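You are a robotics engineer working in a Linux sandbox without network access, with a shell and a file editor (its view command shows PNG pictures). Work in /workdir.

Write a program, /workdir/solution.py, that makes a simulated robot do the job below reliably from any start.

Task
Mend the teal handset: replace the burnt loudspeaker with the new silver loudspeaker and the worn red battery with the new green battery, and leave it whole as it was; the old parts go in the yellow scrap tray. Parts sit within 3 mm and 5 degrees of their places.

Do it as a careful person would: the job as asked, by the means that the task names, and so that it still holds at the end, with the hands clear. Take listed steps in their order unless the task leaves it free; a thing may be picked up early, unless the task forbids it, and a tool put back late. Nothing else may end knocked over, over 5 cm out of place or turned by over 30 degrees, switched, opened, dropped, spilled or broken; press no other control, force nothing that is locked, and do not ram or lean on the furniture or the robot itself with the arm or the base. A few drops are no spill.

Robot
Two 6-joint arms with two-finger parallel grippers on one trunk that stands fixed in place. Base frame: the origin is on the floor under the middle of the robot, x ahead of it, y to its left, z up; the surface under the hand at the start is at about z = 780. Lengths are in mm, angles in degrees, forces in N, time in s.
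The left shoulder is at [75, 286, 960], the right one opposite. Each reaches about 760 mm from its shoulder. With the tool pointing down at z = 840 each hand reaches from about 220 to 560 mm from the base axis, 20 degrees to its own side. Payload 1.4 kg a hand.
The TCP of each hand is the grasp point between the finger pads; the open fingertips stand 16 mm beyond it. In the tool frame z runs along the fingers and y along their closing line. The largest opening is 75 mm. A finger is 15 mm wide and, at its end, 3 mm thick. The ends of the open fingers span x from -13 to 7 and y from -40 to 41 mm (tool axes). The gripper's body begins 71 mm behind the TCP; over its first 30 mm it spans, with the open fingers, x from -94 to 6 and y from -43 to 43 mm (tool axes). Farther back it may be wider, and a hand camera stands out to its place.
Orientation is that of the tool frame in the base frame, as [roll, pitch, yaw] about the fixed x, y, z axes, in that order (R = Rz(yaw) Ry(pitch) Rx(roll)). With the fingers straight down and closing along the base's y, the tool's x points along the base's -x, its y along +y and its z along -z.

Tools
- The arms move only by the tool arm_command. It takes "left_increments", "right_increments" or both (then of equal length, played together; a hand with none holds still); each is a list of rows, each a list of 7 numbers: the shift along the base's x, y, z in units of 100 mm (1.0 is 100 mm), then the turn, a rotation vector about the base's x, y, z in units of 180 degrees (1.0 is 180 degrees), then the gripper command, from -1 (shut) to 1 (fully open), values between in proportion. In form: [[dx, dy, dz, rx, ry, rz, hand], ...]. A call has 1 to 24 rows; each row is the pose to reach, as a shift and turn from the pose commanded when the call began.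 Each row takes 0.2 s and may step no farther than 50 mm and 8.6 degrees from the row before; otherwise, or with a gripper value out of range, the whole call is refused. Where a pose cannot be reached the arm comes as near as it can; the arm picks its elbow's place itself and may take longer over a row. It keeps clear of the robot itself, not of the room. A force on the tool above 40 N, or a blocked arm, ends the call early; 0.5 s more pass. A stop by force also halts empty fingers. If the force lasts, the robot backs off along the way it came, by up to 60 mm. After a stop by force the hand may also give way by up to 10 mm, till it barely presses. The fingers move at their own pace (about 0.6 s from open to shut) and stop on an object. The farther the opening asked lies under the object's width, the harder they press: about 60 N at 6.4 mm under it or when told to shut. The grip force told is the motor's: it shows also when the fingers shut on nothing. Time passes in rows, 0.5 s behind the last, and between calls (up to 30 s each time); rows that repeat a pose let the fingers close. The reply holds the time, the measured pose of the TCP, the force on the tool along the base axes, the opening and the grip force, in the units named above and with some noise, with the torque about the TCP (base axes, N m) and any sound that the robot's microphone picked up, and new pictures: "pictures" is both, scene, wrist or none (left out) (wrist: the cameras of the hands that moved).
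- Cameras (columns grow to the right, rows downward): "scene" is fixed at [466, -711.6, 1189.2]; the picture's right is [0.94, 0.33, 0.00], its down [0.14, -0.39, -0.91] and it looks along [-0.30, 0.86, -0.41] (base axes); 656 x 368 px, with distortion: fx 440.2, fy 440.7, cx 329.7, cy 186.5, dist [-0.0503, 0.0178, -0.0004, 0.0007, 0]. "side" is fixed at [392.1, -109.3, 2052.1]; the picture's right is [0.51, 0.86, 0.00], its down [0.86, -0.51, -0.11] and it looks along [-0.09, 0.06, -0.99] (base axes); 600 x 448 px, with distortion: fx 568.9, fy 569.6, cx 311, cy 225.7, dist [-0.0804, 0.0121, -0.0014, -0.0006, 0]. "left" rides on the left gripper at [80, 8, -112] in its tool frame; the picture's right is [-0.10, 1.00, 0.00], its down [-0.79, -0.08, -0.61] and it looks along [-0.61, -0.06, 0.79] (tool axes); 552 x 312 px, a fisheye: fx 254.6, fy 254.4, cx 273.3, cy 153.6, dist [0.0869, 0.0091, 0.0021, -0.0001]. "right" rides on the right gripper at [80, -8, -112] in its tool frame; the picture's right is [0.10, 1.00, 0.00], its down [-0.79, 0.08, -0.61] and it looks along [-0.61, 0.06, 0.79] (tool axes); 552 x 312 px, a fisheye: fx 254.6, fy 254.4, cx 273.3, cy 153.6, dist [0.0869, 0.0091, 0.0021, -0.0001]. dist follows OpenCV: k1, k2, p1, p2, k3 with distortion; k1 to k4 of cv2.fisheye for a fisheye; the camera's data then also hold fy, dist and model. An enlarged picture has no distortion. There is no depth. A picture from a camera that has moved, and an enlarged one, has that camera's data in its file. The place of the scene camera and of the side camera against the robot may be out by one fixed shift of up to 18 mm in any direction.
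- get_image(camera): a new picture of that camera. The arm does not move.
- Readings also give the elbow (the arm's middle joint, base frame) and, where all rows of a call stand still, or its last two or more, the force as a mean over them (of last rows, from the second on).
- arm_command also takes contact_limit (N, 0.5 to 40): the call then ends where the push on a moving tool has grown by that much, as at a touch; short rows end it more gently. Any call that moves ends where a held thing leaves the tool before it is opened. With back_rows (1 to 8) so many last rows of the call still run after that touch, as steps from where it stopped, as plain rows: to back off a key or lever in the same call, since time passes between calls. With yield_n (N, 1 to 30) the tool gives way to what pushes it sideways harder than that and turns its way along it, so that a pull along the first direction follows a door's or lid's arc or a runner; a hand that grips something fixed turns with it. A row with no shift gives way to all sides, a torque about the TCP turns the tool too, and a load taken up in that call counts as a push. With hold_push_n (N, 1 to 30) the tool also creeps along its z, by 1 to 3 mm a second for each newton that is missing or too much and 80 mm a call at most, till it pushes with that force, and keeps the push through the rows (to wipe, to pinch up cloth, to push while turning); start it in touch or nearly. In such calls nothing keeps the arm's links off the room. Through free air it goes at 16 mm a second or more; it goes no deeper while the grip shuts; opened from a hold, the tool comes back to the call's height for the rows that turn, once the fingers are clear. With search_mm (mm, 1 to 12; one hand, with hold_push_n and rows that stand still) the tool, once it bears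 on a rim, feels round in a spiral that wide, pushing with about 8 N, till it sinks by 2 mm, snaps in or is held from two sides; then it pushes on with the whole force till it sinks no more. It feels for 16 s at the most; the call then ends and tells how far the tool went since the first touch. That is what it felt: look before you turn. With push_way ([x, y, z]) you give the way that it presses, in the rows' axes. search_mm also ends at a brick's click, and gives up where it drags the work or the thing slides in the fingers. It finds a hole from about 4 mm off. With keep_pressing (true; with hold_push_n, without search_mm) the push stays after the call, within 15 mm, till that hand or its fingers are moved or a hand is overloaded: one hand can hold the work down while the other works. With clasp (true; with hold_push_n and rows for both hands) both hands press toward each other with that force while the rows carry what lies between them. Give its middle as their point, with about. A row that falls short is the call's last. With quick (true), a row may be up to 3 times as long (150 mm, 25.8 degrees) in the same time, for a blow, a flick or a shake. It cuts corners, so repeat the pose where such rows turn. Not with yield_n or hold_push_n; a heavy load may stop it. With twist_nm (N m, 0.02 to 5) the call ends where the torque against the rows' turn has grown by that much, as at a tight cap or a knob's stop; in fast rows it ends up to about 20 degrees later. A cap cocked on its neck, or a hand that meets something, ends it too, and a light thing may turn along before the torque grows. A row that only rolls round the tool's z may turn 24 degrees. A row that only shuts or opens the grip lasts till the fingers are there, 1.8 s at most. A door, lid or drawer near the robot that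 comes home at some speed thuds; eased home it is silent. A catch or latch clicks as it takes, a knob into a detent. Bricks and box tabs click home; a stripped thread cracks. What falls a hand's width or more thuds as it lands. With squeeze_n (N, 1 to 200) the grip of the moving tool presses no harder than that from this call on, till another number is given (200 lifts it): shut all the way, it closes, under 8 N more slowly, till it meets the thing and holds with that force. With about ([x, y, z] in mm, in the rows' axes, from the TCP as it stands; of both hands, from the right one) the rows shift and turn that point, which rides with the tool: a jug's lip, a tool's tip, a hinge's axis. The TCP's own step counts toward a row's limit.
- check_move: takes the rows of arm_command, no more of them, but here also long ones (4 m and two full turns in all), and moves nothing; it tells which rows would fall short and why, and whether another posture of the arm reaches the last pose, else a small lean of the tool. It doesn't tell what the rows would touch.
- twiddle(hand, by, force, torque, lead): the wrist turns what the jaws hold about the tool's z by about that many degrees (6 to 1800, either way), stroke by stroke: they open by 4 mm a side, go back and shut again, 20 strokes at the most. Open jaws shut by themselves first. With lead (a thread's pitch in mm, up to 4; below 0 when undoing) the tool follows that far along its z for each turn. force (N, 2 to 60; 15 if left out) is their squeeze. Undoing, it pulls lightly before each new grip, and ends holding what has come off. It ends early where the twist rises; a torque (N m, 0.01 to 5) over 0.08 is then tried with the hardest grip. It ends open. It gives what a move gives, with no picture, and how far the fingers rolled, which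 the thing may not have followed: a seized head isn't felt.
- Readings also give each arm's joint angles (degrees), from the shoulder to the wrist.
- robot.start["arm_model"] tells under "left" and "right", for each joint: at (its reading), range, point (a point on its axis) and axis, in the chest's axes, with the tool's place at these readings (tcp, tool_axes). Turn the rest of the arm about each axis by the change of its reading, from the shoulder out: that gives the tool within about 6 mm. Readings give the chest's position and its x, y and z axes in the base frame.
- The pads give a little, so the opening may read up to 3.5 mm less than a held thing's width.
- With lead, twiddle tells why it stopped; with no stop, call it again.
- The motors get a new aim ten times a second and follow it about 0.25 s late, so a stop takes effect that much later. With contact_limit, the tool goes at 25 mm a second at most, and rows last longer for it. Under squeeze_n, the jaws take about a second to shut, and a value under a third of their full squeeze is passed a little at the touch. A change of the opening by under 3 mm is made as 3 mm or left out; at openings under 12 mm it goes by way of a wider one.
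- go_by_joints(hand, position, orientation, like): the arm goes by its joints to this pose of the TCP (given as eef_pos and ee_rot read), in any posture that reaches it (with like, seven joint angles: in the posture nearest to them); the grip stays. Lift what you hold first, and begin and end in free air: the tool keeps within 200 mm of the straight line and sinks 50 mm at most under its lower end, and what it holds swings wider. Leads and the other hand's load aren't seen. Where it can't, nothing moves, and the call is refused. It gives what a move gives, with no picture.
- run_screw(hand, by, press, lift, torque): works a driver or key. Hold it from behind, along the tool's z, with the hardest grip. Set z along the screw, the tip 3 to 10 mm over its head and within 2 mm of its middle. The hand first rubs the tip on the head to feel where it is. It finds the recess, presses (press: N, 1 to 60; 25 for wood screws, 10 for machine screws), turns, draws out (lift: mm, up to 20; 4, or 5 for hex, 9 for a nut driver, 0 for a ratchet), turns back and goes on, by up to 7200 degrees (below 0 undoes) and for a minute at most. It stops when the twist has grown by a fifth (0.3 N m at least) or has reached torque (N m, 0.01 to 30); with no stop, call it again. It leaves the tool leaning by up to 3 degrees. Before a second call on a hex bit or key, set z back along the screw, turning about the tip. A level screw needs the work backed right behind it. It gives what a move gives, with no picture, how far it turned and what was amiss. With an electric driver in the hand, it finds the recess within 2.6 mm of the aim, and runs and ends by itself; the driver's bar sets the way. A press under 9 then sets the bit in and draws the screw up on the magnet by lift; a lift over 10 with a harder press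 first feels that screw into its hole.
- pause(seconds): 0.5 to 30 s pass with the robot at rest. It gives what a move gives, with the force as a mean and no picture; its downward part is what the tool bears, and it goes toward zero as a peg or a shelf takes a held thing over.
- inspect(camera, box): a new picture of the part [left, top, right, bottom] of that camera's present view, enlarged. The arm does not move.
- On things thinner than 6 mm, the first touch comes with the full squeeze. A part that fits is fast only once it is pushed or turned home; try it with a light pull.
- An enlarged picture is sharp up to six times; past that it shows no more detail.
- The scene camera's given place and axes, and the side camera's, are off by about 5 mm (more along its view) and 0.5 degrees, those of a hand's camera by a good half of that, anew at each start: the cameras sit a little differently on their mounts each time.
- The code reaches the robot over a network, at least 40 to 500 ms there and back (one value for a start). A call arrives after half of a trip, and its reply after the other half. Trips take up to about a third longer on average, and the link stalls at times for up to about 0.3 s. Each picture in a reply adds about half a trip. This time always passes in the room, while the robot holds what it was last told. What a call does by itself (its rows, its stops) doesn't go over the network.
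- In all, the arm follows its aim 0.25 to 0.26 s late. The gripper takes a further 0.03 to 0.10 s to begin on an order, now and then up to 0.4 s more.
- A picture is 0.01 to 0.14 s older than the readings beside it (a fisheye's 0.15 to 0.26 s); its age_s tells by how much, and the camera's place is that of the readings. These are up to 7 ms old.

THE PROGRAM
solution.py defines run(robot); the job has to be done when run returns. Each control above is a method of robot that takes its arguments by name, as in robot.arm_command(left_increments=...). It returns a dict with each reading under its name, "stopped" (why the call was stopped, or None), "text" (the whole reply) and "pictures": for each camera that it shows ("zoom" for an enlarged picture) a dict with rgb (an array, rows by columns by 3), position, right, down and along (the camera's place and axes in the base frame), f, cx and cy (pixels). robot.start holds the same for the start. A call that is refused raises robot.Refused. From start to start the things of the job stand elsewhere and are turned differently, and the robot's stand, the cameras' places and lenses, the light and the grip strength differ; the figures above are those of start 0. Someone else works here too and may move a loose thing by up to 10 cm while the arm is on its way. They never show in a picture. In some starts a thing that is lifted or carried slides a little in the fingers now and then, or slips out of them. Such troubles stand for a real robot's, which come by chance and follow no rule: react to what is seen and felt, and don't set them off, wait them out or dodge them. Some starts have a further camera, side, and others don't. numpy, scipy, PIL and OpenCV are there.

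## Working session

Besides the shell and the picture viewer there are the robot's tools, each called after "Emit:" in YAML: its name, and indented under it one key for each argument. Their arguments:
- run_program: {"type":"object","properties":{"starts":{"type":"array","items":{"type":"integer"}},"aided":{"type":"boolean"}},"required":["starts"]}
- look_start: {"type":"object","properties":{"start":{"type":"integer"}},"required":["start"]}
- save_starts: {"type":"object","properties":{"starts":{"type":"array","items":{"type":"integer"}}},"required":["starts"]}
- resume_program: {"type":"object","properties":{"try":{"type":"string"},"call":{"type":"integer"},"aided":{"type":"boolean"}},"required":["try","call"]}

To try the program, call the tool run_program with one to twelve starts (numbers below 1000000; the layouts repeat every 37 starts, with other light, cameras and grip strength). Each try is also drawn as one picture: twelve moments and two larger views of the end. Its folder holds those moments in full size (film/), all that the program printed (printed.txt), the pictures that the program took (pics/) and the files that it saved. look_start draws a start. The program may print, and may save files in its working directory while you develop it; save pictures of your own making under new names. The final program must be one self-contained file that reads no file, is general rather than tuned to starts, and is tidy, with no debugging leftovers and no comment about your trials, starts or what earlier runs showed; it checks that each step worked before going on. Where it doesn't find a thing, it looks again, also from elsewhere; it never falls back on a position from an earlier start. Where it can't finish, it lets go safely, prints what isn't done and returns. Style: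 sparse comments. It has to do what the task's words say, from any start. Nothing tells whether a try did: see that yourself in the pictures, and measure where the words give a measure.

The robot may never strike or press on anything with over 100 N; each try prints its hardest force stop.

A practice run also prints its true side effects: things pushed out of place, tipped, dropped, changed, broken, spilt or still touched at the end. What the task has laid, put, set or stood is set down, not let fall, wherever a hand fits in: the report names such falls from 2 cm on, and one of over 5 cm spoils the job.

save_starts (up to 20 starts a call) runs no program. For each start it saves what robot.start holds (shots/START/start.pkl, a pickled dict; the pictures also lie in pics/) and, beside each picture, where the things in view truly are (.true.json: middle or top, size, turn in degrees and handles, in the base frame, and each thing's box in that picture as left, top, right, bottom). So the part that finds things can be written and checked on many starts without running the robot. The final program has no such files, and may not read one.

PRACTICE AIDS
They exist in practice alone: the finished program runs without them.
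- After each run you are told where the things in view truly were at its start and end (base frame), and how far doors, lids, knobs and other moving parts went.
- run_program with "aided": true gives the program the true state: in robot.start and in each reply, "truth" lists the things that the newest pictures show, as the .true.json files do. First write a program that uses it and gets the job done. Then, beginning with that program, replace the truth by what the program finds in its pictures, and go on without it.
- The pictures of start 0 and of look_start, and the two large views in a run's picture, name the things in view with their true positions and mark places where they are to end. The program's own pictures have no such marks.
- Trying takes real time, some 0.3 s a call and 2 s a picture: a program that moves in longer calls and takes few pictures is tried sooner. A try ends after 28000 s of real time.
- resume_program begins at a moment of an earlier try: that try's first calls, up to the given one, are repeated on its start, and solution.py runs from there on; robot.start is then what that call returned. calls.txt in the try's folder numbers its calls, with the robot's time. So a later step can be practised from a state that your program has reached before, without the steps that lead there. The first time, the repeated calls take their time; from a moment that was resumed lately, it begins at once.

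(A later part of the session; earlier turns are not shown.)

```bash
cd /workdir && cat src/d_job.py
```

```text
# ---------------------------------------------------------------- things

class Thing:
    """Something to be found, and the pose at which it was last seen."""

    def __init__(self, name, edges, solid, mark, disc=False):
        self.name, self.edges, self.solid, self.mark, self.disc = name, edges, solid, mark, disc
        self.bottom, self.top, self.middle = solid[:, 2].min(), solid[:, 2].max(), (solid.min(0) + solid.max(0)) / 2
        self.grip = (0, 25)
        self.pose = None

    def lying(self, T):
        """The pose flat on the table below this one."""
        x, y, _ = apply(T, self.middle)
        return shift(x, y, TABLE - self.bottom) @ turn(z=yaw_of(T)) @ shift(*-self.middle[:2])

    def turned(self, T, *angles):
        """The pose turned about the middle of its mark."""
        return T @ shift(*self.mark.middle) @ turn(*angles) @ shift(*np.negative(self.mark.middle))

    def away(self, start, end):
        """Shift of its middle and turn from one pose to another, in the axes of the first."""
        return np.r_[apply(inv(start) @ end, self.middle) - self.middle, rotvec(inv(start) @ end)]


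class Part(Thing):
    """Something to be gripped. `widths` gives the opening read in the grip for each yaw of the fingers, `entry`
    the height above its seat at which it starts to go in. The right hand fits a long part by `right_y`, to keep
    the handset's end in view."""

    def __init__(self, name, edges, solid, mark, grip, widths, play, squeezes, entry, lean,
                 press=None, right_y=None, disc=False):
        super().__init__(name, edges, solid, mark, disc)
        self.grip, self.widths, self.width, self.play, self.squeezes = grip, widths, widths[0], play, squeezes
        self.entry, self.lean, self.press = entry, lean, press
        self.right_y = grip[0] if right_y is None else right_y
        self.snapped = False

    @property
    def spread(self):
        return self.width + self.play

    def veer(self):
        """Have a disc taken another way round next time."""
        if self.disc:
            self.pose = self.turned(self.pose, 0, 0, 70 if yaw_of(self.pose) < 20 else -110)

    def entered(self, miss, margin=0.4):
        return norm(miss[:2]) < 1.6 and miss[2] < self.entry - margin and norm(miss[3:]) < (4 if self.disc else 3)


def battery(colour):
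    return Part(f'{colour} battery', battery_edges(colour), BATTERY_SOLID, Mark(colour, 42, 61, (0, -9, 29)),
                grip=(-9, 26.2), widths={0: 41, 90: 59.7}, play=11, squeezes=[60], entry=8, lean=20)


SOCKET_RIM = 2.25
POST = 8


def speaker(name, edges, colour, height):
    """A loudspeaker; the fingers first close on it softly, so as not to spin it."""
    return Part(f'{name} loudspeaker', edges, SPEAKER_SOLID, Mark(colour, 12.3, 12.3, (0, 42, 23)), disc=True,
                grip=(42, height), widths=dict.fromkeys((0, 30, 90), 18.7), play=14.3,
                squeezes=[5, 30], entry=SOCKET_RIM - 0.5, lean=10)


# ---------------------------------------------------------------- the job

Plan = namedtuple('Plan', 'lean yaw y hand goal')
TRIES = 8
YAWS = (-6, -3, 0, 3, 6)
CLEAR = 0.72
# Heights above a grip at which the fingers are lined up, and the miss allowed sideways and in height.
STAGES = [(30, 6, 15), (11, 3, 4), (0, 2.5, 0.65)]
FREE_SPOTS = ((-105, 200), (-105, 60), (-105, -50), (-5, 335), (-105, 340))


class Job:
    def __init__(self, robot):
        self.robot = robot
        self.hands = [Hand(robot, 'left'), Hand(robot, 'right')]
        self.cover = Part('cover', COVER, COVER_SOLID, Mark('teal', 55, 127, (0, 0, 33)),
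                          grip=(12, 26.8), widths={0: 54}, play=12, squeezes=[60], entry=7, lean=30, press=33, right_y=-12)
        self.frame = Part('inner frame', FRAME + WELL, FRAME_SOLID, Mark('light', 41, 60, (0, -9, 23)),
                          grip=(12, 27.3), widths={0: 48.6}, play=15.4, squeezes=[60], entry=2, lean=30, press=23, right_y=-31)
        self.red, self.green = battery('red'), battery('green')
        self.burnt, self.silver = speaker('burnt', BURNT, 'red', 20.5), speaker('silver', SILVER, 'gold', 18.5)
        self.parts = [self.cover, self.frame, self.red, self.green, self.burnt, self.silver]
        self.tray = Thing('scrap tray', TRAY, TRAY_SOLID, Mark('gold', 100, 130, (0, 0, 18)))
        self.tray.grip = (15, 25)
        self.handset = Thing('handset', CLOSED, HOLDER_SOLID, self.cover.mark)
        self.inside = [self.burnt, self.frame, self.red, self.cover]
        self.block, self.aside = None, 0.0

    def other(self, hand):
        return self.hands[hand is self.hands[0]]

    def loose(self):
        return [part for part in self.parts if part not in self.inside and part.pose is not None]

    def on_handset(self, part, place):
        return norm(part.away(self.handset.pose, place)[:2]) < 25

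    def set_inside(self, parts):
        """Note what the handset holds, from the bottom up, and so what it looks like."""
        self.inside, handset = parts, self.handset
        if self.cover in parts:
            handset.edges, handset.mark = CLOSED, self.cover.mark
        elif self.frame in parts:
            handset.edges = FRAMED + (WELL if parts[-1] is self.frame else parts[-1].edges)
            handset.mark = parts[-1].mark
        else:
            handset.edges, handset.mark = BARE + (parts[-1].edges if parts else []), Mark('teal', 54, 126, (0, 0, 21))

    # ------------------------------------------------------------ seeing

    def see(self, hand, thing, guess):
        """The pose of a thing that is near the guess, or None."""
        view = hand.look(apply(guess, thing.solid))
        self.other(hand).hide_in(view)
        if thing not in self.parts:
            for part in self.loose():
                x, y, _ = apply(inv(guess) @ part.pose, part.middle)
                if part is not self.other(hand).load and abs(x) < 60 and abs(y) < 100:
                    view.hidden.append(apply(inv(view.camera) @ part.pose, part.solid))
        if thing is self.handset:
            found, enough = self.match_handset(view, guess), 0.63
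        else:
            found, enough = self.match_thing(view, thing, guess, thing in self.parts and thing is not hand.load), CLEAR
        height = apply(found.pose, thing.solid)[:, 2].min() - TABLE
        if found.share > enough and found.count > 25 and -20 < height < (CARRY + 25 if thing is hand.load else 38):
            return found.pose
        return None

    def match_handset(self, view, guess):
        """The best fit of the handset, which can slide sideways between the holder's jaws."""
        edges = self.handset.edges
        found = match(view, off_centre(edges, self.aside), guess, YAWS)
        if 0.4 < found.share < 0.9:
            fits = {x: fit(view, off_centre(edges, x), found.pose @ shift(x=(self.aside - x) / 2), (16, 8, 3, 2))
                    for x in np.arange(-5, 5.1, 0.5)}
            best = max(fits, key=lambda x: merit(fits[x]))
            if abs(best - self.aside) > 0.7 and fits[best].share > max(0.8, found.share + 0.07):
                self.aside, found = best, fits[best]
        return found

    def match_thing(self, view, thing, guess, lying):
        """The best fit of a thing; it may be in glare, and a lying part may lean or lie the other way round."""
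        yaws, tilt, enough = ((0,), 32, CLEAR) if thing.disc else (YAWS, 19, 0.85)
        found = match(view, thing.edges, guess, yaws)
        if thing is self.silver and found.share < 0.8:
            glaring = match(view, GLARING, guess, yaws)
            found = glaring if glaring.share > 0.8 else found
        for angles in ((0, 0, 180), (0, tilt, 0), (0, -tilt, 0), (tilt, 0, 0), (-tilt, 0, 0)):
            if lying and found.share < enough:
                found = max(found, match(view, thing.edges, thing.turned(guess, *angles), yaws), key=merit)
        if thing is self.burnt and found.share < CLEAR:
            found = match(view, UPTURNED, guess, yaws)
        return found

    def hints(self, views, thing, near, reach):
        """Poses that the colours in the pictures suggest for a thing, turned as little as may be."""
        marks = [thing.mark] + [thing.mark._replace(width=20, length=20)] * (thing is self.burnt)
        centre = apply(near, thing.mark.middle)
        found = [patch for view, mark in product(views, marks) for patch in patches(view, mark, centre, reach)[:3]]
        for _, T in sorted(found, key=lambda patch: patch[0]):
            angle = 0 if thing.disc else (yaw_of(T) - yaw_of(near) + 90) % 180 - 90
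            yield shift(*T[:3, 3]) @ turn(z=yaw_of(near) + angle) @ shift(*np.negative(thing.mark.middle))

    def spot(self, hand, thing, near):
        """Look for a thing from where the hand is, and note its pose."""
        seen = self.see(hand, thing, near)
        if seen is None:
            hints = self.hints([hand.look_around()], thing, levelled(near), 170)
            seen = next((T for T in (self.see(hand, thing, hint) for hint in hints) if T is not None), None)
        if seen is not None:
            thing.pose = seen
        return seen is not None

    def places(self, thing):
        """Where to look for a thing, the likeliest place first."""
        pictures = self.robot.start['pictures']
        if thing.pose is None:
            centre = shift(430, 0) if self.handset.pose is None else self.handset.pose
            near, reach = thing.lying(centre @ shift(*-thing.middle)), 300
            yield from self.hints([View(picture) for picture in pictures.values()], thing, near, reach)
        else:
            near, reach = levelled(thing.pose), 160
            yield thing.pose
        views = [View(self.robot.get_image(camera=name)['pictures'][name]) for name in ('side', 'scene') if name in pictures]
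        yield from self.hints(views, thing, near, reach)
        for angle in np.radians((90, 270, 180, 0, 135, 225, 45, 315)):
            yield shift(0.65 * reach * np.cos(angle), 0.65 * reach * np.sin(angle)) @ near

    def go_over(self, hand, thing, place):
        """Bring an empty hand to where its camera has a good view of a place, if it reaches that far."""
        above = shift(*apply(place, (0, thing.grip[0], 0))[:2], TABLE + 55) @ turn(z=np.clip(yaw_of(place), -35, 35))
        for yaw, most in ((0, 24), (45, 40), (90, 40)):
            lean = hand.lean_for([above], 0, 0, yaw, most, spare=3)
            if lean is not None:
                self.other(hand).rest()
                hand.grip = 1.0
                hand.travel(above @ hand.grasp(0, 0, lean, yaw) @ shift(z=-30))
                return True
        return False

    def handiest(self, thing, place):
        """The hands, the one that works most upright at a place first."""
        leans = {hand: hand.lean_for([place], *thing.grip) for hand in self.hands}
        return sorted(self.hands, key=lambda hand: (90 if leans[hand] is None else leans[hand]) + 5 * hand.resting)

    def find(self, thing, hands=None):
        """Find a thing with the first of the hands that gets there, and return that hand."""
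        tried = []
        for place in self.places(thing):
            at = apply(place, thing.middle)
            if all(norm(at - other) > 40 for other in tried):
                tried.append(at)
                order = hands or self.handiest(thing, place)
                hand = next((hand for hand in order if self.go_over(hand, thing, place)), None)
                if hand and self.spot(hand, thing, place):
                    return hand
        raise Trouble(f'the {thing.name} was not found')

    def follow(self, hand, thing):
        """Measure a thing again that should be where it was."""
        hand.settle()
        seen = self.see(hand, thing, thing.pose)
        if seen is None or norm(thing.away(thing.pose, seen)) > 18:
            raise Trouble(f'the {thing.name} is not where it was')
        if thing is hand.load:
            seen = hand.raised(thing, seen, hand.seen_low)
            hand.held = inv(seen) @ hand.pose
        thing.pose = seen

    def misfit(self, hand, part):
        """How far a part is from its seat in the handset."""
        self.follow(hand, part)
        self.follow(hand, self.handset)
        miss = part.away(self.handset.pose, part.pose)
        if part.disc and part is not hand.load:  # a small disc's bearing is seen well, its distance is not
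            miss = part.away(self.handset.pose, hand.raised(part, part.pose, -miss[2]))
        return miss

    # ------------------------------------------------------------ getting ready

    def calibrate(self, hand):
        """Learn a hand's errors from the closed handset, which lies level."""
        known = self.handset.pose
        self.find(self.handset, [hand])
        self.go_over(hand, self.handset, self.handset.pose)
        self.follow(hand, self.handset)
        seen = self.handset.pose
        agrees = known is not None and norm(self.handset.away(seen, known)) < 35
        seen = hand.straighten(seen, yaw_of(known if agrees else seen))
        true = self.handset.pose = self.handset.lying(known if agrees else seen)
        hand.offset = shift(*difference(seen, true)[:3]) @ hand.offset
        for yaw, most in ((0, 24), (45, 44)):
            lean = hand.lean_for([true], -22 + 20 * hand.sign, 45, yaw, most)
            if lean is not None:
                self.show_tips(hand, hand.grasp(0, 0, lean, yaw)[:3, :3])
                self.handset.pose = true
                return hand.find_tips()
        raise Trouble(f'the {hand.side} hand does not reach the handset')

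    def show_tips(self, hand, axes):
        """Hold the fingertips where the camera sees them against a plain part of the cover."""
        ray = axes @ (-0.55, 0, 0.83)
        place = pose(axes, (0, -22, 33) + ray * 22 / ray[2]) @ shift(x=5)
        hand.move(self.handset.pose @ shift(z=10) @ place)
        if not self.spot(hand, self.handset, self.handset.pose):
            raise Trouble('the handset is not where it was')
        hand.move(self.handset.pose @ place)

    def find_spares(self):
        self.find(self.green)
        self.block = apply(self.green.pose, BLOCK_SOLID)
        self.silver.pose = self.green.pose @ shift(y=6.8)

    # ------------------------------------------------------------ taking and laying

    def free_spots(self, part):
        """Poses for a part on the table, clear of the other things."""
        others = [thing for thing in self.loose() + [self.tray, self.handset] if thing is not part]
        taken = [self.block] + [apply(thing.pose, thing.solid) for thing in others]
        spots = [part.lying(shift(x, y) @ self.handset.pose @ shift(*-part.middle)) for x, y in FREE_SPOTS]
        return [spot for spot in spots if not any(overlap(apply(spot, part.solid), solid) for solid in taken)]

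    def plan(self, part, start, goals, most_yaw=30):
        """How a part is moved most upright to one of the goals, or None."""
        plans = []
< truncated lines 294-304 >
...key=lambda legs: legs[0].lean + legs[1].lean, default=(None, None))

    def fetch(self, part, goals):
        """Take a part with a hand that can bring it to one of the goals, by way of the table if that is better."""
        start = self.handset.pose if part in self.inside else part.pose
        plan = self.plan(part, start, goals)
        if plan is None or plan.lean > part.lean:
            first, second = self.relay(part, start, goals)
            if not (first or plan or part in self.inside):  # a lengthwise grip reaches farthest
                first, second = self.relay(part, start, goals, most_yaw=90)
            if first and (plan is None or (first if part in self.inside else second).lean < plan.lean - 6):
                self.take(part, first)
                self.lay(first.hand, first.goal)
                plan = second
        if plan is None:
            self.find(self.handset if part in self.inside else part)
            if part not in self.inside:
                part.veer()
            raise Trouble(f'the {part.name} is out of reach')
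        self.take(part, plan)
        return plan.hand, plan.goal

    def take(self, part, plan):
        hand, thing = plan.hand, self.handset if part in self.inside else part
        expected = thing.pose
        if self.find(thing, [hand, self.other(hand)]) is not hand or norm(thing.away(expected, thing.pose)[:2]) > 30:
            raise Trouble(f'the {thing.name} has been moved')
        part.width = part.widths[plan.yaw]
        hand.grip = part.spread / 37.5 - 1
        grasp = hand.grasp(plan.y, part.grip[1], plan.lean, plan.yaw)
        if part is self.silver and self.on_handset(part, plan.goal):
            self.pinch(hand, part, grasp)
        else:
            self.reach(hand, thing, part, grasp, STAGES)
            hand.close_on(part)
        if part is self.burnt:
            hand.deepen(part)
        part.pose, hand.held, hand.load = thing.pose, inv(thing.pose) @ hand.pose, part
        hand.ease()
        self.set_inside([other for other in self.inside if other is not part])
        if part.press and self.on_handset(part, part.pose):
            self.pull_off(hand)
        hand.rise()
        self.follow(hand, part)

    def reach(self, hand, thing, part, grasp, stages):
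        """Bring the fingers down round a part, looking again at each height.

        If they meet something on the way, anywhere below the part's top will do."""
        stages = list(stages)
        for k in range(14):
            height, aside, below = stages[0]
            hand.move(thing.pose @ shift(z=height) @ grasp, step=4 + height)
            self.follow(hand, thing)
            tips = (inv(thing.pose) @ hand.pose)[:3, 3]
            miss = tips - grasp[:3, 3] - (0, 0, height)
            stands = hand.force[2] > 5 and tips[2] < part.top - 0.7
            if norm(miss[:2]) < aside and (abs(miss[2]) < below + 0.07 * k or stands):
                stages.pop(0)
                if not stages:
                    return
            elif height < 30 and (norm(miss[:2]) > 7 or hand.force[2] > 13):
                break
        self.blocked(thing, part)

    def sound(self, hand, part, grasp):
        """Feel for the ground beside a loudspeaker, and tell how far its underside is above the grasp.

        The ground is level with the underside, or lower where the loudspeaker lies on its post."""
        self.reach(hand, part, part, grasp, STAGES[:2] + [(5, 1.5, 3)])
        hand.push(np.array([0, 0, -2.5]), 9, 28)
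        touched = hand.force[2] > 9
        self.follow(hand, part)
        ground = (inv(part.pose) @ hand.pose - grasp)[2, 3]
        hand.ease()
        underside = ground + POST * (ground < -4)
        if not touched or not -4 < underside < 3:
            self.blocked(part, part)
        return underside

    def pinch(self, hand, part, grasp):
        """Grip a loudspeaker just as deep as the socket's rim will allow."""
        grasp = shift(z=self.sound(hand, part, grasp) + SOCKET_RIM) @ grasp
        for _ in range(4):
            self.reach(hand, part, part, grasp, [(0, 1.5, 0.65)])
            hand.close_on(part)
            if abs((inv(part.pose) @ hand.pose - grasp)[2, 3]) < 1:
                return
            hand.open(part.spread)
        raise Trouble(f'the grip on the {part.name} was not right')

    def blocked(self, thing, part):
        if thing is part:
            part.veer()
        raise Trouble(f'the fingers did not get round the {part.name}')

    def hold_down(self, hand, force):
        """Press the holder onto the table with shut fingers, coming in low under the other arm."""
        at = self.handset.pose[:3, 3]
        room = np.clip(min((norm((at - hand.chest - hand.points[0])[:2]) - 395) / 90, (at[0] - 345) / 70), 0, 1)
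        bearing = turn(z=-hand.sign * (18 + 22 * room))
        press = shift(-36.5, -10 * hand.sign, 12) @ bearing @ turn(y=-42 - 13 * room) @ hand.grasp(0, 0, 0)
        hand.grip, hand.helping = -1.0, True
        hand.travel(self.handset.pose @ press @ shift(z=-75))
        seen = self.see(hand, Thing('holder', FROM_THE_SIDE, HOLDER_SOLID, None), self.handset.pose)
        if seen is None:
            raise Trouble('the holder was not made out')
        hand.move(seen @ shift(z=14) @ press @ shift(z=-10))
        hand.move(seen @ shift(z=4) @ press, step=6)
        if norm((inv(seen) @ hand.pose - press)[:2, 3]) < 6:
            hand.push(np.array([0, 0, -8.0]), force, 8)
            hand.bear_down((seen @ bearing)[:3, 0], force)
        if hand.force[2] < force / 2:
            raise Trouble('the holder could not be held down')

    def pull_off(self, hand):
        """Pull a part off its catches; the other hand helps where the holder's weight is not enough."""
        hand.stuck = True
        if not hand.pull(11):
            helper = self.other(hand)
            self.hold_down(helper, 16)
            if not hand.pull(36):
                raise Trouble(f'the {hand.load.name} did not come off')
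            self.stand_back(helper)

    def stand_back(self, helper):
        helper.ease()
        helper.helping = False
        helper.move(shift(z=8) @ helper.pose @ shift(z=-70), step=20)
        helper.rest()

    def lay(self, hand, place):
        hand.travel(place @ hand.held)
        hand.move(shift(z=10) @ place @ hand.held, step=10)
        hand.touch_down()
        hand.release()

    def carry_over(self, hand, thing, place):
        """Carry the load over a place on a thing, and measure both."""
        for _ in range(3):
            expected = thing.pose
            hand.travel(expected @ place @ hand.held)
            if hand.load is not self.burnt:  # brown hardly shows against the red battery
                self.follow(hand, hand.load)
            if not self.spot(hand, thing, expected):
                break
            if norm(thing.away(expected, thing.pose)[:2]) < 15:
                return
        raise Trouble(f'the {thing.name} is not where it was')

    def let_go(self):
        """Get both hands free and clear of the work, with what they held set down."""
        for hand in self.hands:
            if hand.helping:
                self.stand_back(hand)
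        for hand in self.hands:
            hand.ease()
            if hand.stuck:
                hand.release()
            elif hand.load:
                part = hand.load
                spots = [spot for spot in self.free_spots(part) if hand.reaches(spot @ hand.held)] or [part.lying(part.pose)]
                self.lay(hand, min(spots, key=lambda spot: norm(part.away(part.pose, spot)[:2])))
            hand.rise()

    # ------------------------------------------------------------ steps

    def park(self, part):
        self.lay(*self.fetch(part, self.free_spots(part)))

    def in_tray(self, part):
        self.find(part, [self.find(self.tray)])
        x, y, z = apply(inv(self.tray.pose) @ part.pose, part.middle)
        return abs(x) < 40 and abs(y) < 55 and (part.disc or z < 18)

    def discard(self, part, y):
        if part not in self.inside and self.in_tray(part):
            return
        place = shift(0, y, 4 - part.bottom) @ shift(*-part.middle[:2])
        hand, _ = self.fetch(part, [self.tray.pose @ place])
        self.carry_over(hand, self.tray, place)
        self.lay(hand, self.tray.pose @ place)
        if not self.in_tray(part):
            raise Trouble(f'the {part.name} is not in the tray')

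    def install(self, part):
        if norm(part.away(self.handset.pose, part.pose)[:2]) > 8 or not part.entered(self.misfit(self.find(part), part)):
            hand, _ = self.fetch(part, [self.handset.pose])
            self.carry_over(hand, self.handset, np.eye(4))
            hand.snapped = False
            self.insert(hand, part)
            hand.release()
            part.pose, part.snapped = self.handset.pose, hand.snapped
        self.seat(part)
        self.set_inside(self.inside + [part])

    def gauge(self, hand, part):
        """Stand a loudspeaker on the rim of its socket, to learn how far its height is misjudged."""
        for height in (11, 6):
            hand.move(self.handset.pose @ shift(x=-4.5, z=height) @ hand.held, step=4)
            miss = self.misfit(hand, part)
        hand.nudge((0, 0, SOCKET_RIM - 5 - miss[2]), 5)
        miss = self.misfit(hand, part)
        if 2.5 < norm(miss[:2]) < 9 and abs(miss[2] - SOCKET_RIM) < 3:
            hand.seen_low += SOCKET_RIM - miss[2]
        hand.nudge((0, 0, 10), 4)
        self.misfit(hand, part)

    def feel_in(self, hand, part):
        """Whether a lowered part goes into its seat, if need be with a little stirring."""
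        for radius, margin in ((0, 0.4), (3.5, 0)):
            if radius:
                hand.play(spiral(radius))
            miss = self.misfit(hand, part)
            # Fingertips that stand on the socket's rim may keep a centred loudspeaker from sinking.
            if part.entered(miss, margin) or (part.disc and norm(miss[:2]) < 0.7 and miss[2] < SOCKET_RIM + 0.6):
                return True
        return False

    def insert(self, hand, part):
        """Line the part up over its seat, feel it in and take it down."""
        hover = part.entry + 3
        for _ in range(3):
            if part.disc:
                self.gauge(hand, part)
            for height in (hover + 6, hover, hover, hover, hover):
                hand.move(self.handset.pose @ shift(z=height) @ hand.held, step=4)
                miss = self.misfit(hand, part)
                if height == hover and (abs(miss[:2]) < 0.7).all():
                    break
            hand.nudge(self.handset.pose[:3, :3] @ (0, 0, part.entry - 4.5 - miss[2]), 5)
            if self.feel_in(hand, part):
                hand.nudge((0, 0, -max(0, part.entry - 2)), 4)
                return
            hand.nudge((0, 0, 10), 4)
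        raise Trouble(f'the {part.name} did not go in')

    def press_home(self, hand, part):
        """Press on a part with shut fingers, at one place after another, till it snaps in."""
        for y in (0, 0, 20, -30):
            lean = hand.lean_for([self.handset.pose], y, part.press)
            if lean is None:
                continue
            hand.grip = -1.0
            for height in (15, 2):
                hand.move(self.handset.pose @ hand.grasp(y, part.press + 1 + height, lean), step=height + 5)
            part.snapped |= hand.push(self.handset.pose[:3, :3] @ (0, 0, -3), 25 if part.snapped else 45, 60)
            hand.ease()
            hand.rise()
            if part.snapped:
                return

    def seat(self, part):
        """Check that a part lies in its seat, and press it home if it snaps in."""
        hand = self.find(part)
        miss, highest = self.misfit(hand, part), 1.5
        if not part.entered(miss, margin=-0.3):
            raise Trouble(f'the {part.name} does not lie in its seat')
        if part.press:
            self.press_home(hand, part)
            self.find(part, [hand])
            highest = np.clip(miss[2] - 0.8, 0.8, 1.2) if part.snapped else 0.5
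            miss = self.misfit(hand, part)
        if norm(miss[:2]) > 2 or miss[2] > highest:
            part.snapped = False
            raise Trouble(f'the {part.name} is not home')

    def stand_clear(self):
        for hand in self.hands:
            hand.rest()

    def persist(self, step, *arguments):
        """Do a step, starting it afresh from what is seen whenever it goes wrong, and tell whether it worked."""
        for _ in range(TRIES):
            try:
                self.let_go()
                step(*arguments)
                return True
            except (Trouble, self.robot.Refused) as trouble:
                print(f'Trouble: {trouble}.')
        return False

    def steps(self):
        """The steps in their order; the last two check that the old parts still lie in the tray."""
        left, right = self.hands
        return [
            ('look at the handset with the right hand', self.calibrate, right),
            ('find the spare parts', self.find_spares),
            ('look at the handset with the left hand', self.calibrate, left),
            ('find the scrap tray', self.find, self.tray),
            ('take the cover off', self.park, self.cover),
            ('scrap the red battery', self.discard, self.red, -18),
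            ('take the inner frame off', self.park, self.frame),
            ('scrap the burnt loudspeaker', self.discard, self.burnt, 33),
            ('fit the silver loudspeaker', self.install, self.silver),
            ('fit the inner frame', self.install, self.frame),
            ('fit the green battery', self.install, self.green),
            ('fit the cover', self.install, self.cover),
            ('scrap the red battery', self.discard, self.red, -18),
            ('scrap the burnt loudspeaker', self.discard, self.burnt, 33),
        ]


def overlap(a, b, gap=6):
    return (a.min(0) < b.max(0) + gap)[:2].all() and (b.min(0) < a.max(0) + gap)[:2].all()


def spiral(radius, count=22, turns=2.5):
    """Rows that wind outwards and come back to the middle."""
    share = np.arange(1, count + 1) / count
    reach = radius * np.minimum(1, np.minimum(2 * share, 8 * (1 - share)))
    angle = 2 * np.pi * turns * share
    return [np.r_[r * np.cos(a), r * np.sin(a), 0, 0, 0, 0] for r, a in zip(reach, angle)] + [STILL] * 2


def run(robot):
    job = Job(robot)
    done = {name: False for name, *_ in job.steps()}
    for name, step, *arguments in job.steps():
        done[name] = job.persist(step, *arguments)
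        only_scrap_astray = step == job.discard and arguments[0] not in job.inside
        if not done[name] and not only_scrap_astray:
            break
    done['take the hands clear'] = job.persist(job.stand_clear)
    if all(done.values()):
        print('The handset is mended and the old parts are in the scrap tray.')
    else:
        print('Not done: ' + '; '.join(name for name in done if not done[name]) + '.')
```

```bash
cd /workdir && cat src/a_core.py src/b_models.py
```

```text
"""Replace the loudspeaker and the battery of the teal handset.

Poses are 4 x 4 matrices in mm. Every part is modelled where it sits in the handset: the origin is on
the table under the holder's middle, y runs towards the loudspeaker and z up. A hand's readings are
some millimetres and degrees off, so each hand steers by what its own camera sees of a thing.
"""
from collections import namedtuple
from itertools import product

import cv2
import numpy as np
from numpy.linalg import inv, norm
from scipy.ndimage import gaussian_filter1d
from scipy.spatial.transform import Rotation

TABLE = 780.0


class Trouble(Exception):
    """A step that did not work."""


# ---------------------------------------------------------------- geometry

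def pose(axes=np.eye(3), at=(0, 0, 0)):
    T = np.eye(4)
    T[:3, :3], T[:3, 3] = axes, at
    return T


def shift(x=0.0, y=0.0, z=0.0):
    return pose(at=(x, y, z))


def turn(x=0.0, y=0.0, z=0.0):
    return pose(Rotation.from_rotvec([x, y, z], degrees=True).as_matrix())


def apply(T, points):
    return np.asarray(points, float) @ T[:3, :3].T + T[:3, 3]


def rotvec(T):
    return Rotation.from_matrix(T[:3, :3]).as_rotvec(degrees=True)


def yaw_of(T):
    return np.degrees(np.arctan2(T[1, 0], T[0, 0]))


def levelled(T):
    return pose(turn(z=yaw_of(T))[:3, :3], T[:3, 3])


def difference(start, end):
    """Shift and turn from one pose to another, along and about the base's axes."""
    return np.r_[end[:3, 3] - start[:3, 3], rotvec(end @ inv(start))]


def moved(start, way):
    return pose((turn(*way[3:]) @ start)[:3, :3], start[:3, 3] + way[:3])


DOWN = turn(y=180)


# ---------------------------------------------------------------- pictures

COLOURS = {
    'teal': (-1.0, 0.1, 0.9), 'green': (-0.6, 1.2, -0.6), 'red': (1.0, -0.5, -0.5),
    'gold': (0.5, 0.5, -1.0), 'light': (0.33, 0.33, 0.33), 'cyan': (-0.4, 0.7, 0.5), 'brown': (2.0, -0.7, -1.3),
}
RATIOS = {'steel': (2, 0), 'rust': (0, 1)}


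class View:
    """A picture and its camera."""

    def __init__(self, picture):
        self.rgb, self.f, self.centre = picture['rgb'], picture['f'], np.array([picture['cx'], picture['cy']])
        self.lens, self.dist = picture.get('model'), picture.get('dist')
        u, _, v = np.linalg.svd(np.array([picture['right'], picture['down'], picture['along']], float).T)
        self.camera = pose(u @ v, picture['position'])
        self.size = np.array(self.rgb.shape[1::-1])
        self.hidden = []
        self.channels = {}

    def pixels(self, X):
        """Pixels of points given in the camera's frame."""
        if self.dist is None:
            return X[:, :2] / X[:, 2:] * self.f + self.centre
        k, r = self.dist, np.maximum(norm(X[:, :2], axis=1), 1e-9)
        angle = np.arctan2(r, X[:, 2])
        if self.lens == 'fisheye':
            radius = angle * (1 + k[0] * angle ** 2 + k[1] * angle ** 4)
        else:
            t = np.tan(np.minimum(angle, 1.1))
            radius = t * (1 + k[0] * t ** 2 + k[1] * t ** 4)
        return X[:, :2] * (radius / r)[:, None] * self.f + self.centre

    def channel(self, name):
        if name not in self.channels:
            rgb = cv2.GaussianBlur(self.rgb.astype(np.float32), (0, 0), 0.7)
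            if name in RATIOS:
                a, b = (rgb[..., k] for k in RATIOS[name])
                self.channels[name] = 5 * (a - b) / (a + b + 20)
            elif name == 'yellow':
                self.channels[name] = np.maximum(self.channel('gold'), 0.25)
            else:
                self.channels[name] = rgb @ np.float32(COLOURS[name]) / 100
        return self.channels[name]

    def sample(self, name, u):
        u = u.astype(np.float32)
        return cv2.remap(self.channel(name), u[..., 0], u[..., 1], cv2.INTER_LINEAR, borderMode=cv2.BORDER_REPLICATE)

    def shows(self, X, solids=()):
        """Which points lie in the picture and outside the outlines of the convex solids."""
        mask = np.zeros(self.rgb.shape[:2], np.uint8)
        for solid in list(solids) + self.hidden:
            solid = solid[solid[:, 2] > 5]
            if len(solid) > 2:
                hull = cv2.convexHull(self.pixels(solid).clip(-2e4, 2e4).astype(np.int32))
                cv2.fillConvexPoly(mask, hull, 1)
                cv2.polylines(mask, [hull], True, 1, 6)
        u = self.pixels(X)
        seen = (u > 3).all(1) & (u < self.size - 4).all(1) & (X[:, 2] > 10)
        seen[seen] = mask[u[seen, 1].astype(int), u[seen, 0].astype(int)] == 0
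        return seen


# ---------------------------------------------------------------- fitting edges

# The colour channel falls (sign 1) or rises (sign -1) along `out`. `wall` keeps only the points whose
# wall faces the camera (1) or faces away (-1); `under` are solids of the same model that hide them.
Edge = namedtuple('Edge', 'points along out channel sign wall weight under')
Fit = namedtuple('Fit', 'pose share count')


def outline(width, length, radius, middle=(0, 0), step=2.0):
    """Points and outward normals round a rectangle with rounded corners."""
    points, normals = [], []
    for k, corner in enumerate(((1, 1), (-1, 1), (-1, -1), (1, -1))):
        n = np.array([np.cos(k * np.pi / 2), np.sin(k * np.pi / 2)])
        reach, half = (width / 2, length / 2 - radius) if k % 2 == 0 else (length / 2, width / 2 - radius)
        count = int(2 * half / step + 0.5)
        for s in (np.arange(count) + 0.5) / max(count, 1):
            points.append(n * reach + np.array([-n[1], n[0]]) * (2 * s - 1) * half)
            normals.append(n)
        count = int(radius * np.pi / 2 / step + 0.5)
        for s in (np.arange(count) + 0.5) / max(count, 1):
            n = np.array([np.cos((k + s) * np.pi / 2), np.sin((k + s) * np.pi / 2)])
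            points.append(np.multiply(corner, (width / 2 - radius, length / 2 - radius)) + radius * n)
            normals.append(n)
    return np.array(points) + middle, np.array(normals)


def circle(diameter, middle=(0, 0), step=1.5):
    return outline(diameter, diameter, diameter / 2, middle, step)


def joined(outlines):
    return tuple(np.concatenate(column) for column in zip(*outlines))


def edge(shape, z, channel, sign=1, wall=0, weight=1.0, where=None, under=()):
    points, normals = shape
    keep = slice(None) if where is None else where(*points.T)
    points, normals = np.insert(points[keep], 2, z, axis=1), np.insert(normals[keep], 2, 0, axis=1)
    return Edge(points, np.cross([0, 0, 1], normals), normals, channel, sign, wall, weight, under)


def prism(width, length, radius, bottom, top, middle=(0, 0)):
    points = outline(width, length, radius, middle, 3)[0]
    return np.concatenate([np.insert(points, 2, z, axis=1) for z in (bottom, top)])


def visible(view, T, e):
    """The visible points of an edge, with their pixels and their normals in the picture."""
    keep = e.wall * ((inv(T)[:3, 3] - e.points) * e.out).sum(1) >= 0
    keep &= view.shows(apply(T, e.points), [apply(T, solid) for solid in e.under])
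    points = e.points[keep]
    u = view.pixels(apply(T, points))
    n = (view.pixels(apply(T, points + 0.1 * e.along[keep])) - u)[:, ::-1] * [1, -1]
    n *= np.sign(((view.pixels(apply(T, points + 0.1 * e.out[keep])) - u) * n).sum(1))[:, None]
    return points, u, n / np.maximum(norm(n, axis=1), 1e-9)[:, None]


def strongest(view, e, u, n, radius):
    """The strongest step of the edge's colour along each normal, and whether it is clear."""
    s = np.arange(-radius - 2, radius + 2.01, 0.5)
    grid, side = u[:, None] + n[:, None] * s[None, :, None], (n[:, ::-1] * [1, -1])[:, None]
    profile = sum(view.sample(e.channel, grid + k * side) for k in (-1.5, 0, 1.5)) / 3
    step = -2 * e.sign * gaussian_filter1d(profile, 1.5, axis=1, order=1)
    k, i = step[:, 4:-4].argmax(1) + 4, np.arange(len(u))
    a, b, c = step[i, k - 1], step[i, k], step[i, k + 1]
    offset = s[k] + 0.25 * (a - c) / np.minimum(a - 2 * b + c, -1e-6)
    return u + n * offset.clip(-radius, radius)[:, None], (b > 0.035) & (abs(offset) < radius)


def fit(view, model, guess, radii=(12, 6, 3, 2), stiff=0.5):
    """Pose of a model near the guess. `stiff` holds its turn to the guess, in pixels a degree."""
    T = first = inv(view.camera) @ guess
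    prior = np.repeat([(57.3 * stiff) ** 2, 0.0025], 3)
    for radius in radii:
        rows = []
        for e in model:
            points, u, n = visible(view, T, e)
            if len(points):
                found, clear = strongest(view, e, u, n, radius)
                rows.append((points, found, n, clear * e.weight))
        if not rows:
            return Fit(guess, 0.0, 0)
        points, found, n, weight = (np.concatenate(column) for column in zip(*rows))
        for k in range(8):
            X = apply(T, points)
            middle, miss = X.mean(0), ((view.pixels(X) - found) * n).sum(1)
            J = np.c_[n / X[:, 2:], -(n * X[:, :2]).sum(1) / X[:, 2] ** 2] * view.f
            J = np.c_[np.cross(X - middle, J), J]
            w = weight / (1 + (miss / max(0.8, radius / (1.5 + 0.5 * k))) ** 2) ** 2
            away = np.r_[np.radians(rotvec(T @ inv(first))), middle - apply(first, points).mean(0)]
            d = -np.linalg.solve(J.T @ (J * w[:, None]) + np.diag(prior), J.T @ (w * miss) + prior * away)
            T = shift(*(middle + d[3:])) @ turn(*np.degrees(d[:3])) @ shift(*-middle) @ T
    good = (weight > 0) & (abs(miss) < max(1.3, 0.25 * view.f / middle[2]))
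    return Fit(view.camera @ T, good.mean(), int(good.sum()))


def slide(view, model, guess, reach, step):
    """The guess, slid across the picture to where it fits the model best, and the score there."""
    steps = np.arange(-reach, reach + 0.1, step)
    moves = np.stack(np.meshgrid(steps, steps, 0), -1).reshape(-1, 3)
    T, score = inv(view.camera) @ guess, np.zeros(len(moves))
    for e in model:
        points, _, n = (column[::2] for column in visible(view, T, e))
        if len(points):
            X = apply(T, points)[None] + moves[:, None]
            u = view.pixels(X.reshape(-1, 3)).reshape(len(moves), -1, 2)
            n = n * max(2, 0.7 * step * view.f / X[..., 2].mean())
            contrast = e.sign * (view.sample(e.channel, u - n) - view.sample(e.channel, u + n))
            score += e.weight * contrast.clip(-0.1, 0.3).sum(1)
    return score.max(), view.camera @ shift(*moves[score.argmax()]) @ T


def match(view, model, guess, yaws):
    """The best fit of a model within two centimetres or so of the guess."""
    middle = apply(guess, np.concatenate([e.points for e in model]).mean(0))
    ray = view.camera[:3, 3] - middle
    scale = view.f / norm(ray)
    radii = (int(np.clip(2.2 * scale, 6, 26)), int(np.clip(scale, 4, 10)), 3, 2)
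    fits = [fit(view, model, slide(view, model, guess, 4.8, 0.8)[1], radii)]
    if fits[0].share < 0.93:
        guesses = [shift(*(middle + rise * ray / norm(ray))) @ turn(z=yaw) @ shift(*-middle) @ guess
                   for yaw in yaws for rise in (-24, -12, 0, 12, 24)]
        starts = [slide(view, model, T, 21, 1.75) for T in guesses]
        fits += [fit(view, model, start, radii) for _, start in sorted(starts, key=lambda start: -start[0])[:4]]
        fits.append(fit(view, model, max(fits, key=merit).pose, radii))
    return max(fits, key=merit)


def merit(found):
    return found.share * found.count


# ---------------------------------------------------------------- finding by colour

# A patch of colour that gives a thing away: its size, and its middle in the thing's frame.
Mark = namedtuple('Mark', 'colour width length middle')


def from_above(view, centre, reach, step):
    """The picture laid on the level plane through the centre: rows along y, columns along x."""
    steps = np.arange(-reach, reach + 0.1, step)
    grid = np.stack(np.broadcast_arrays(steps[None], steps[:, None], 0.0), -1) + centre
    X = apply(inv(view.camera), grid.reshape(-1, 3))
    u = view.pixels(X).reshape(len(steps), -1, 2).astype(np.float32)
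    return cv2.remap(view.rgb, u, None, cv2.INTER_LINEAR).astype(np.float32), view.shows(X).reshape(u.shape[:2])


def patches(view, mark, centre, reach=220):
    """The misfit and pose of patches like the mark, the likeliest first."""
    step = min(2, mark.width / 12)
    rgb, seen = from_above(view, centre, reach, step)
    tint = rgb @ np.float32(COLOURS[mark.colour]) / (rgb.mean(2) + 20 if mark.colour != 'light' else 255)
    tint, found = cv2.GaussianBlur(tint, (0, 0), 0.8) * seen, []
    for level in np.arange(0.15, 1.3, 0.1):
        for contour in cv2.findContours(np.uint8(tint > level), cv2.RETR_LIST, cv2.CHAIN_APPROX_SIMPLE)[0]:
            at, size, angle = cv2.minAreaRect(contour)
            size = (np.array(size) + 1) * step
            if size[0] > size[1]:
                size, angle = size[::-1], angle + 90
            misfit = abs(np.log(size / (mark.width, mark.length))).sum()
            misfit += max(0, 0.7 - cv2.contourArea(contour) * step ** 2 / (size - step + 1e-6).prod())
            at = np.array(at) * step - reach
            if misfit < 0.8:
                found.append((misfit + norm(at) / reach / 4 - 0.8 * level, at, (angle + 90) % 180 - 90))
    kept = []
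    for misfit, at, angle in sorted(found, key=lambda f: f[0]):
        if all(norm(at - other) > mark.width / 2 for _, other, _ in kept):
            kept.append((misfit, at, angle))
    return [(misfit, shift(*centre) @ shift(*at) @ turn(z=angle)) for misfit, at, angle in kept]

# ---------------------------------------------------------------- models

def holder_edges(under):
    jaws = outline(33.45, 152.45, 0.3, step=1)
    return [
        edge(jaws, 18.7, 'light', wall=-1, where=lambda x, y: abs(y) > 65, under=under),
        edge(jaws, 18, 'light', wall=1, weight=0.3, where=lambda x, y: (abs(y) > 65) & (abs(x) > 5), under=under),
        edge(outline(40, 127.45, 0, step=1.5), 18.7, 'light', sign=-1, wall=1, where=lambda x, y: abs(x) < 15, under=under),
        edge(outline(91.9, 176, 6.3, step=3), 11.35, 'steel', wall=-1, weight=0.3,
             where=lambda x, y: (y > 0) | (abs(x) > 9), under=under),
        edge(outline(54.1, 125.7, 7), 12.7, 'teal', wall=1, weight=0.5, where=lambda x, y: abs(x) > 19),
    ]


def off_centre(edges, x):
    """The model of a handset in its holder, with the holder's edges so far to the side."""
    return [e._replace(points=e.points + (x, 0, 0)) for e in edges[:4]] + edges[4:]


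def pad_edges(opening):
    """The outline of the two fingertips against the teal cover, in the frame of their flat ends."""
    points, along, out = [], [], []
    for side in (1, -1):
        y = side * opening / 2
        for a, b, n, count in (((4.5, y, 0), (-4.5, y, 0), (0, -side, 0), 10),
                               ((-6.5, y, -1), (-14, y, -7.5), (0, -side, 0), 6),
                               ((5.3, y + 0.4 * side, 0), (5.3, y + 0.9 * side, 0), (1, 0, 1), 3),
                               ((5.7, y + 1.7 * side, 0.25), (5.7, y + 2.2 * side, 0.25), (1, 0, 1), 3)):
            points += list(np.linspace(a, b, count))
            along += [np.subtract(b, a)] * count
            out += [n] * count
    return [Edge(np.array(points), np.array(along), np.array(out, float), 'cyan', -1, 0, 1.0, ())]


def finger_solids(opening):
    profile = ((7, -7, 1, 4), (7, -35, -24, 9), (7, -95, -61, 30))
    solids = [np.array([(x, side * (opening / 2 + t), z) for near, far, z, thick in pair
                        for x in (near, far) for t in (-1, thick)])
              for side in (1, -1) for pair in (profile[:2], profile[1:])]
    return solids + [np.array([(x, y, z) for x in (7, -95) for y in (-60, 60) for z in (-61, -86)], float)]


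def polygon(corners, step=1.5):
    """Points and outward normals along corners given anticlockwise."""
    sides = []
    for a, b in zip(np.array(corners, float), np.roll(corners, -1, axis=0)):
        count = int(norm(b - a) / step)
        sides.append((np.linspace(a, b, count + 2)[1:-1], np.tile((b - a)[::-1] * [1, -1] / norm(b - a), (count, 1))))
    return joined(sides)


def battery_edges(colour):
    return [
        edge(outline(42, 60.7, 1, (0, -8.95)), 28.8, colour, wall=-1),
        edge(outline(16.9, 12.4, 1.2, (0.05, -11.3), 1.5), 29.1, colour, sign=-1, weight=0.5),
        edge(outline(19.4, 6.8, 0, (-7.55, 13.55), 1.5), 29.1, colour, sign=-1),
    ]


def disc_edges(colour, sign):
    """The raised middle of a loudspeaker."""
    return [edge(circle(12.27, (0, 42), 0.7), z, colour, sign, wall) for z, wall in ((23, -1), (22.6, 1))]


COVER_SOLID = prism(55, 126.8, 7, 24, 33)
FRAME_SOLID = np.r_[prism(54, 126, 7, 21, 23), prism(49.6, 122, 6, 19, 31)]
BATTERY_SOLID = prism(42, 60.7, 1, 23, 29, (0, -8.95))
SPEAKER_SOLID = prism(20, 20, 10, 17, 23, (0, 42))
BODY_SOLID = prism(54, 126, 7, 12, 21)
HOLDER_SOLID = np.r_[prism(92, 176, 6, 0, 12), COVER_SOLID]
TRAY_SOLID = prism(100, 130, 10, 0, 20)
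BLOCK_SOLID = prism(84, 120, 1, 9, 15, (-6, 12.5))

COVER = [
    edge(outline(55.05, 126.4, 7), 32.3, 'teal', wall=-1),
    edge(outline(55, 126.6, 7), 24.2, 'teal', wall=1, weight=0.4),
    edge(circle(8.35, (18.1, 41.05), 0.8), 32.9, 'light'),
    edge(circle(6.1, (18.1, 41.05), 0.8), 32.9, 'light', sign=-1),
]
CONTACTS = joined([outline(3, 4.2, 0, (x, -41.9), 1.2) for x in (-15.95, -10.9, -5.9)])
FRAME = [
    edge(circle(8.35, (14.9, 40.9), 1), 31.05, 'light'),
    edge(circle(6.65, (14.9, 40.9), 1), 31.05, 'light', sign=-1),
    edge(CONTACTS, 31.05, 'gold', weight=0.5, where=lambda x, y: y < -40),
]
WELL = [
    edge(outline(41.1, 60, 1, (0, -8.9)), 22.75, 'light', wall=-1),
    edge(outline(42.7, 61.75, 0, (0, -8.8)), 31, 'light', wall=1, where=lambda x, y: (y < -23) | (y > 5)),
    edge(polygon([(0.05, -32.9), (4.1, -22.1), (-4, -22.1)]), 22.7, 'light', sign=-1),
]
RIM = [
    edge(outline(54, 126, 7, (0, 0.1)), 21, 'teal', wall=-1),
    edge(outline(49.5, 121.6, 5.1), 20.9, 'teal', sign=-1, weight=0.5),
    edge(outline(36.2, 29.55, 0.5, (0, -4.9)), 17.05, 'light'),
]
SEAM = [edge(outline(53.6, 125.4, 7, (0.1, 0.2)), 20.6, 'teal', sign=-1, wall=1, weight=0.5)]
FOOT = [edge(outline(92, 176, 6.3, step=3), 2.5, 'steel', wall=1, weight=0.7)]
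BURNT, SILVER = disc_edges('brown', -1), disc_edges('gold', 1)
UPTURNED = [edge(circle(19.8, (0, 42), 1.1), z, 'rust', wall=wall) for z, wall in ((18.2, 1), (22.8, -1))]
GLARING = [
    SILVER[1],
    edge(circle(12.5, (0, 42), 0.7), 22.55, 'light', sign=-1, wall=1),
    edge(circle(19.5, (0, 42), 0.8), 22.8, 'light', wall=-1),
]
TRAY = [edge(outline(100, 130, 10, step=3), 19, 'yellow', where=lambda x, y: (abs(x) < 40) | (abs(y) < 55))]

CLOSED = holder_edges([BODY_SOLID, COVER_SOLID]) + COVER
FRAMED = holder_edges([BODY_SOLID, FRAME_SOLID]) + FRAME + SEAM
BARE = holder_edges([BODY_SOLID]) + RIM
FROM_THE_SIDE = holder_edges([BODY_SOLID, COVER_SOLID]) + SEAM + FOOT
```

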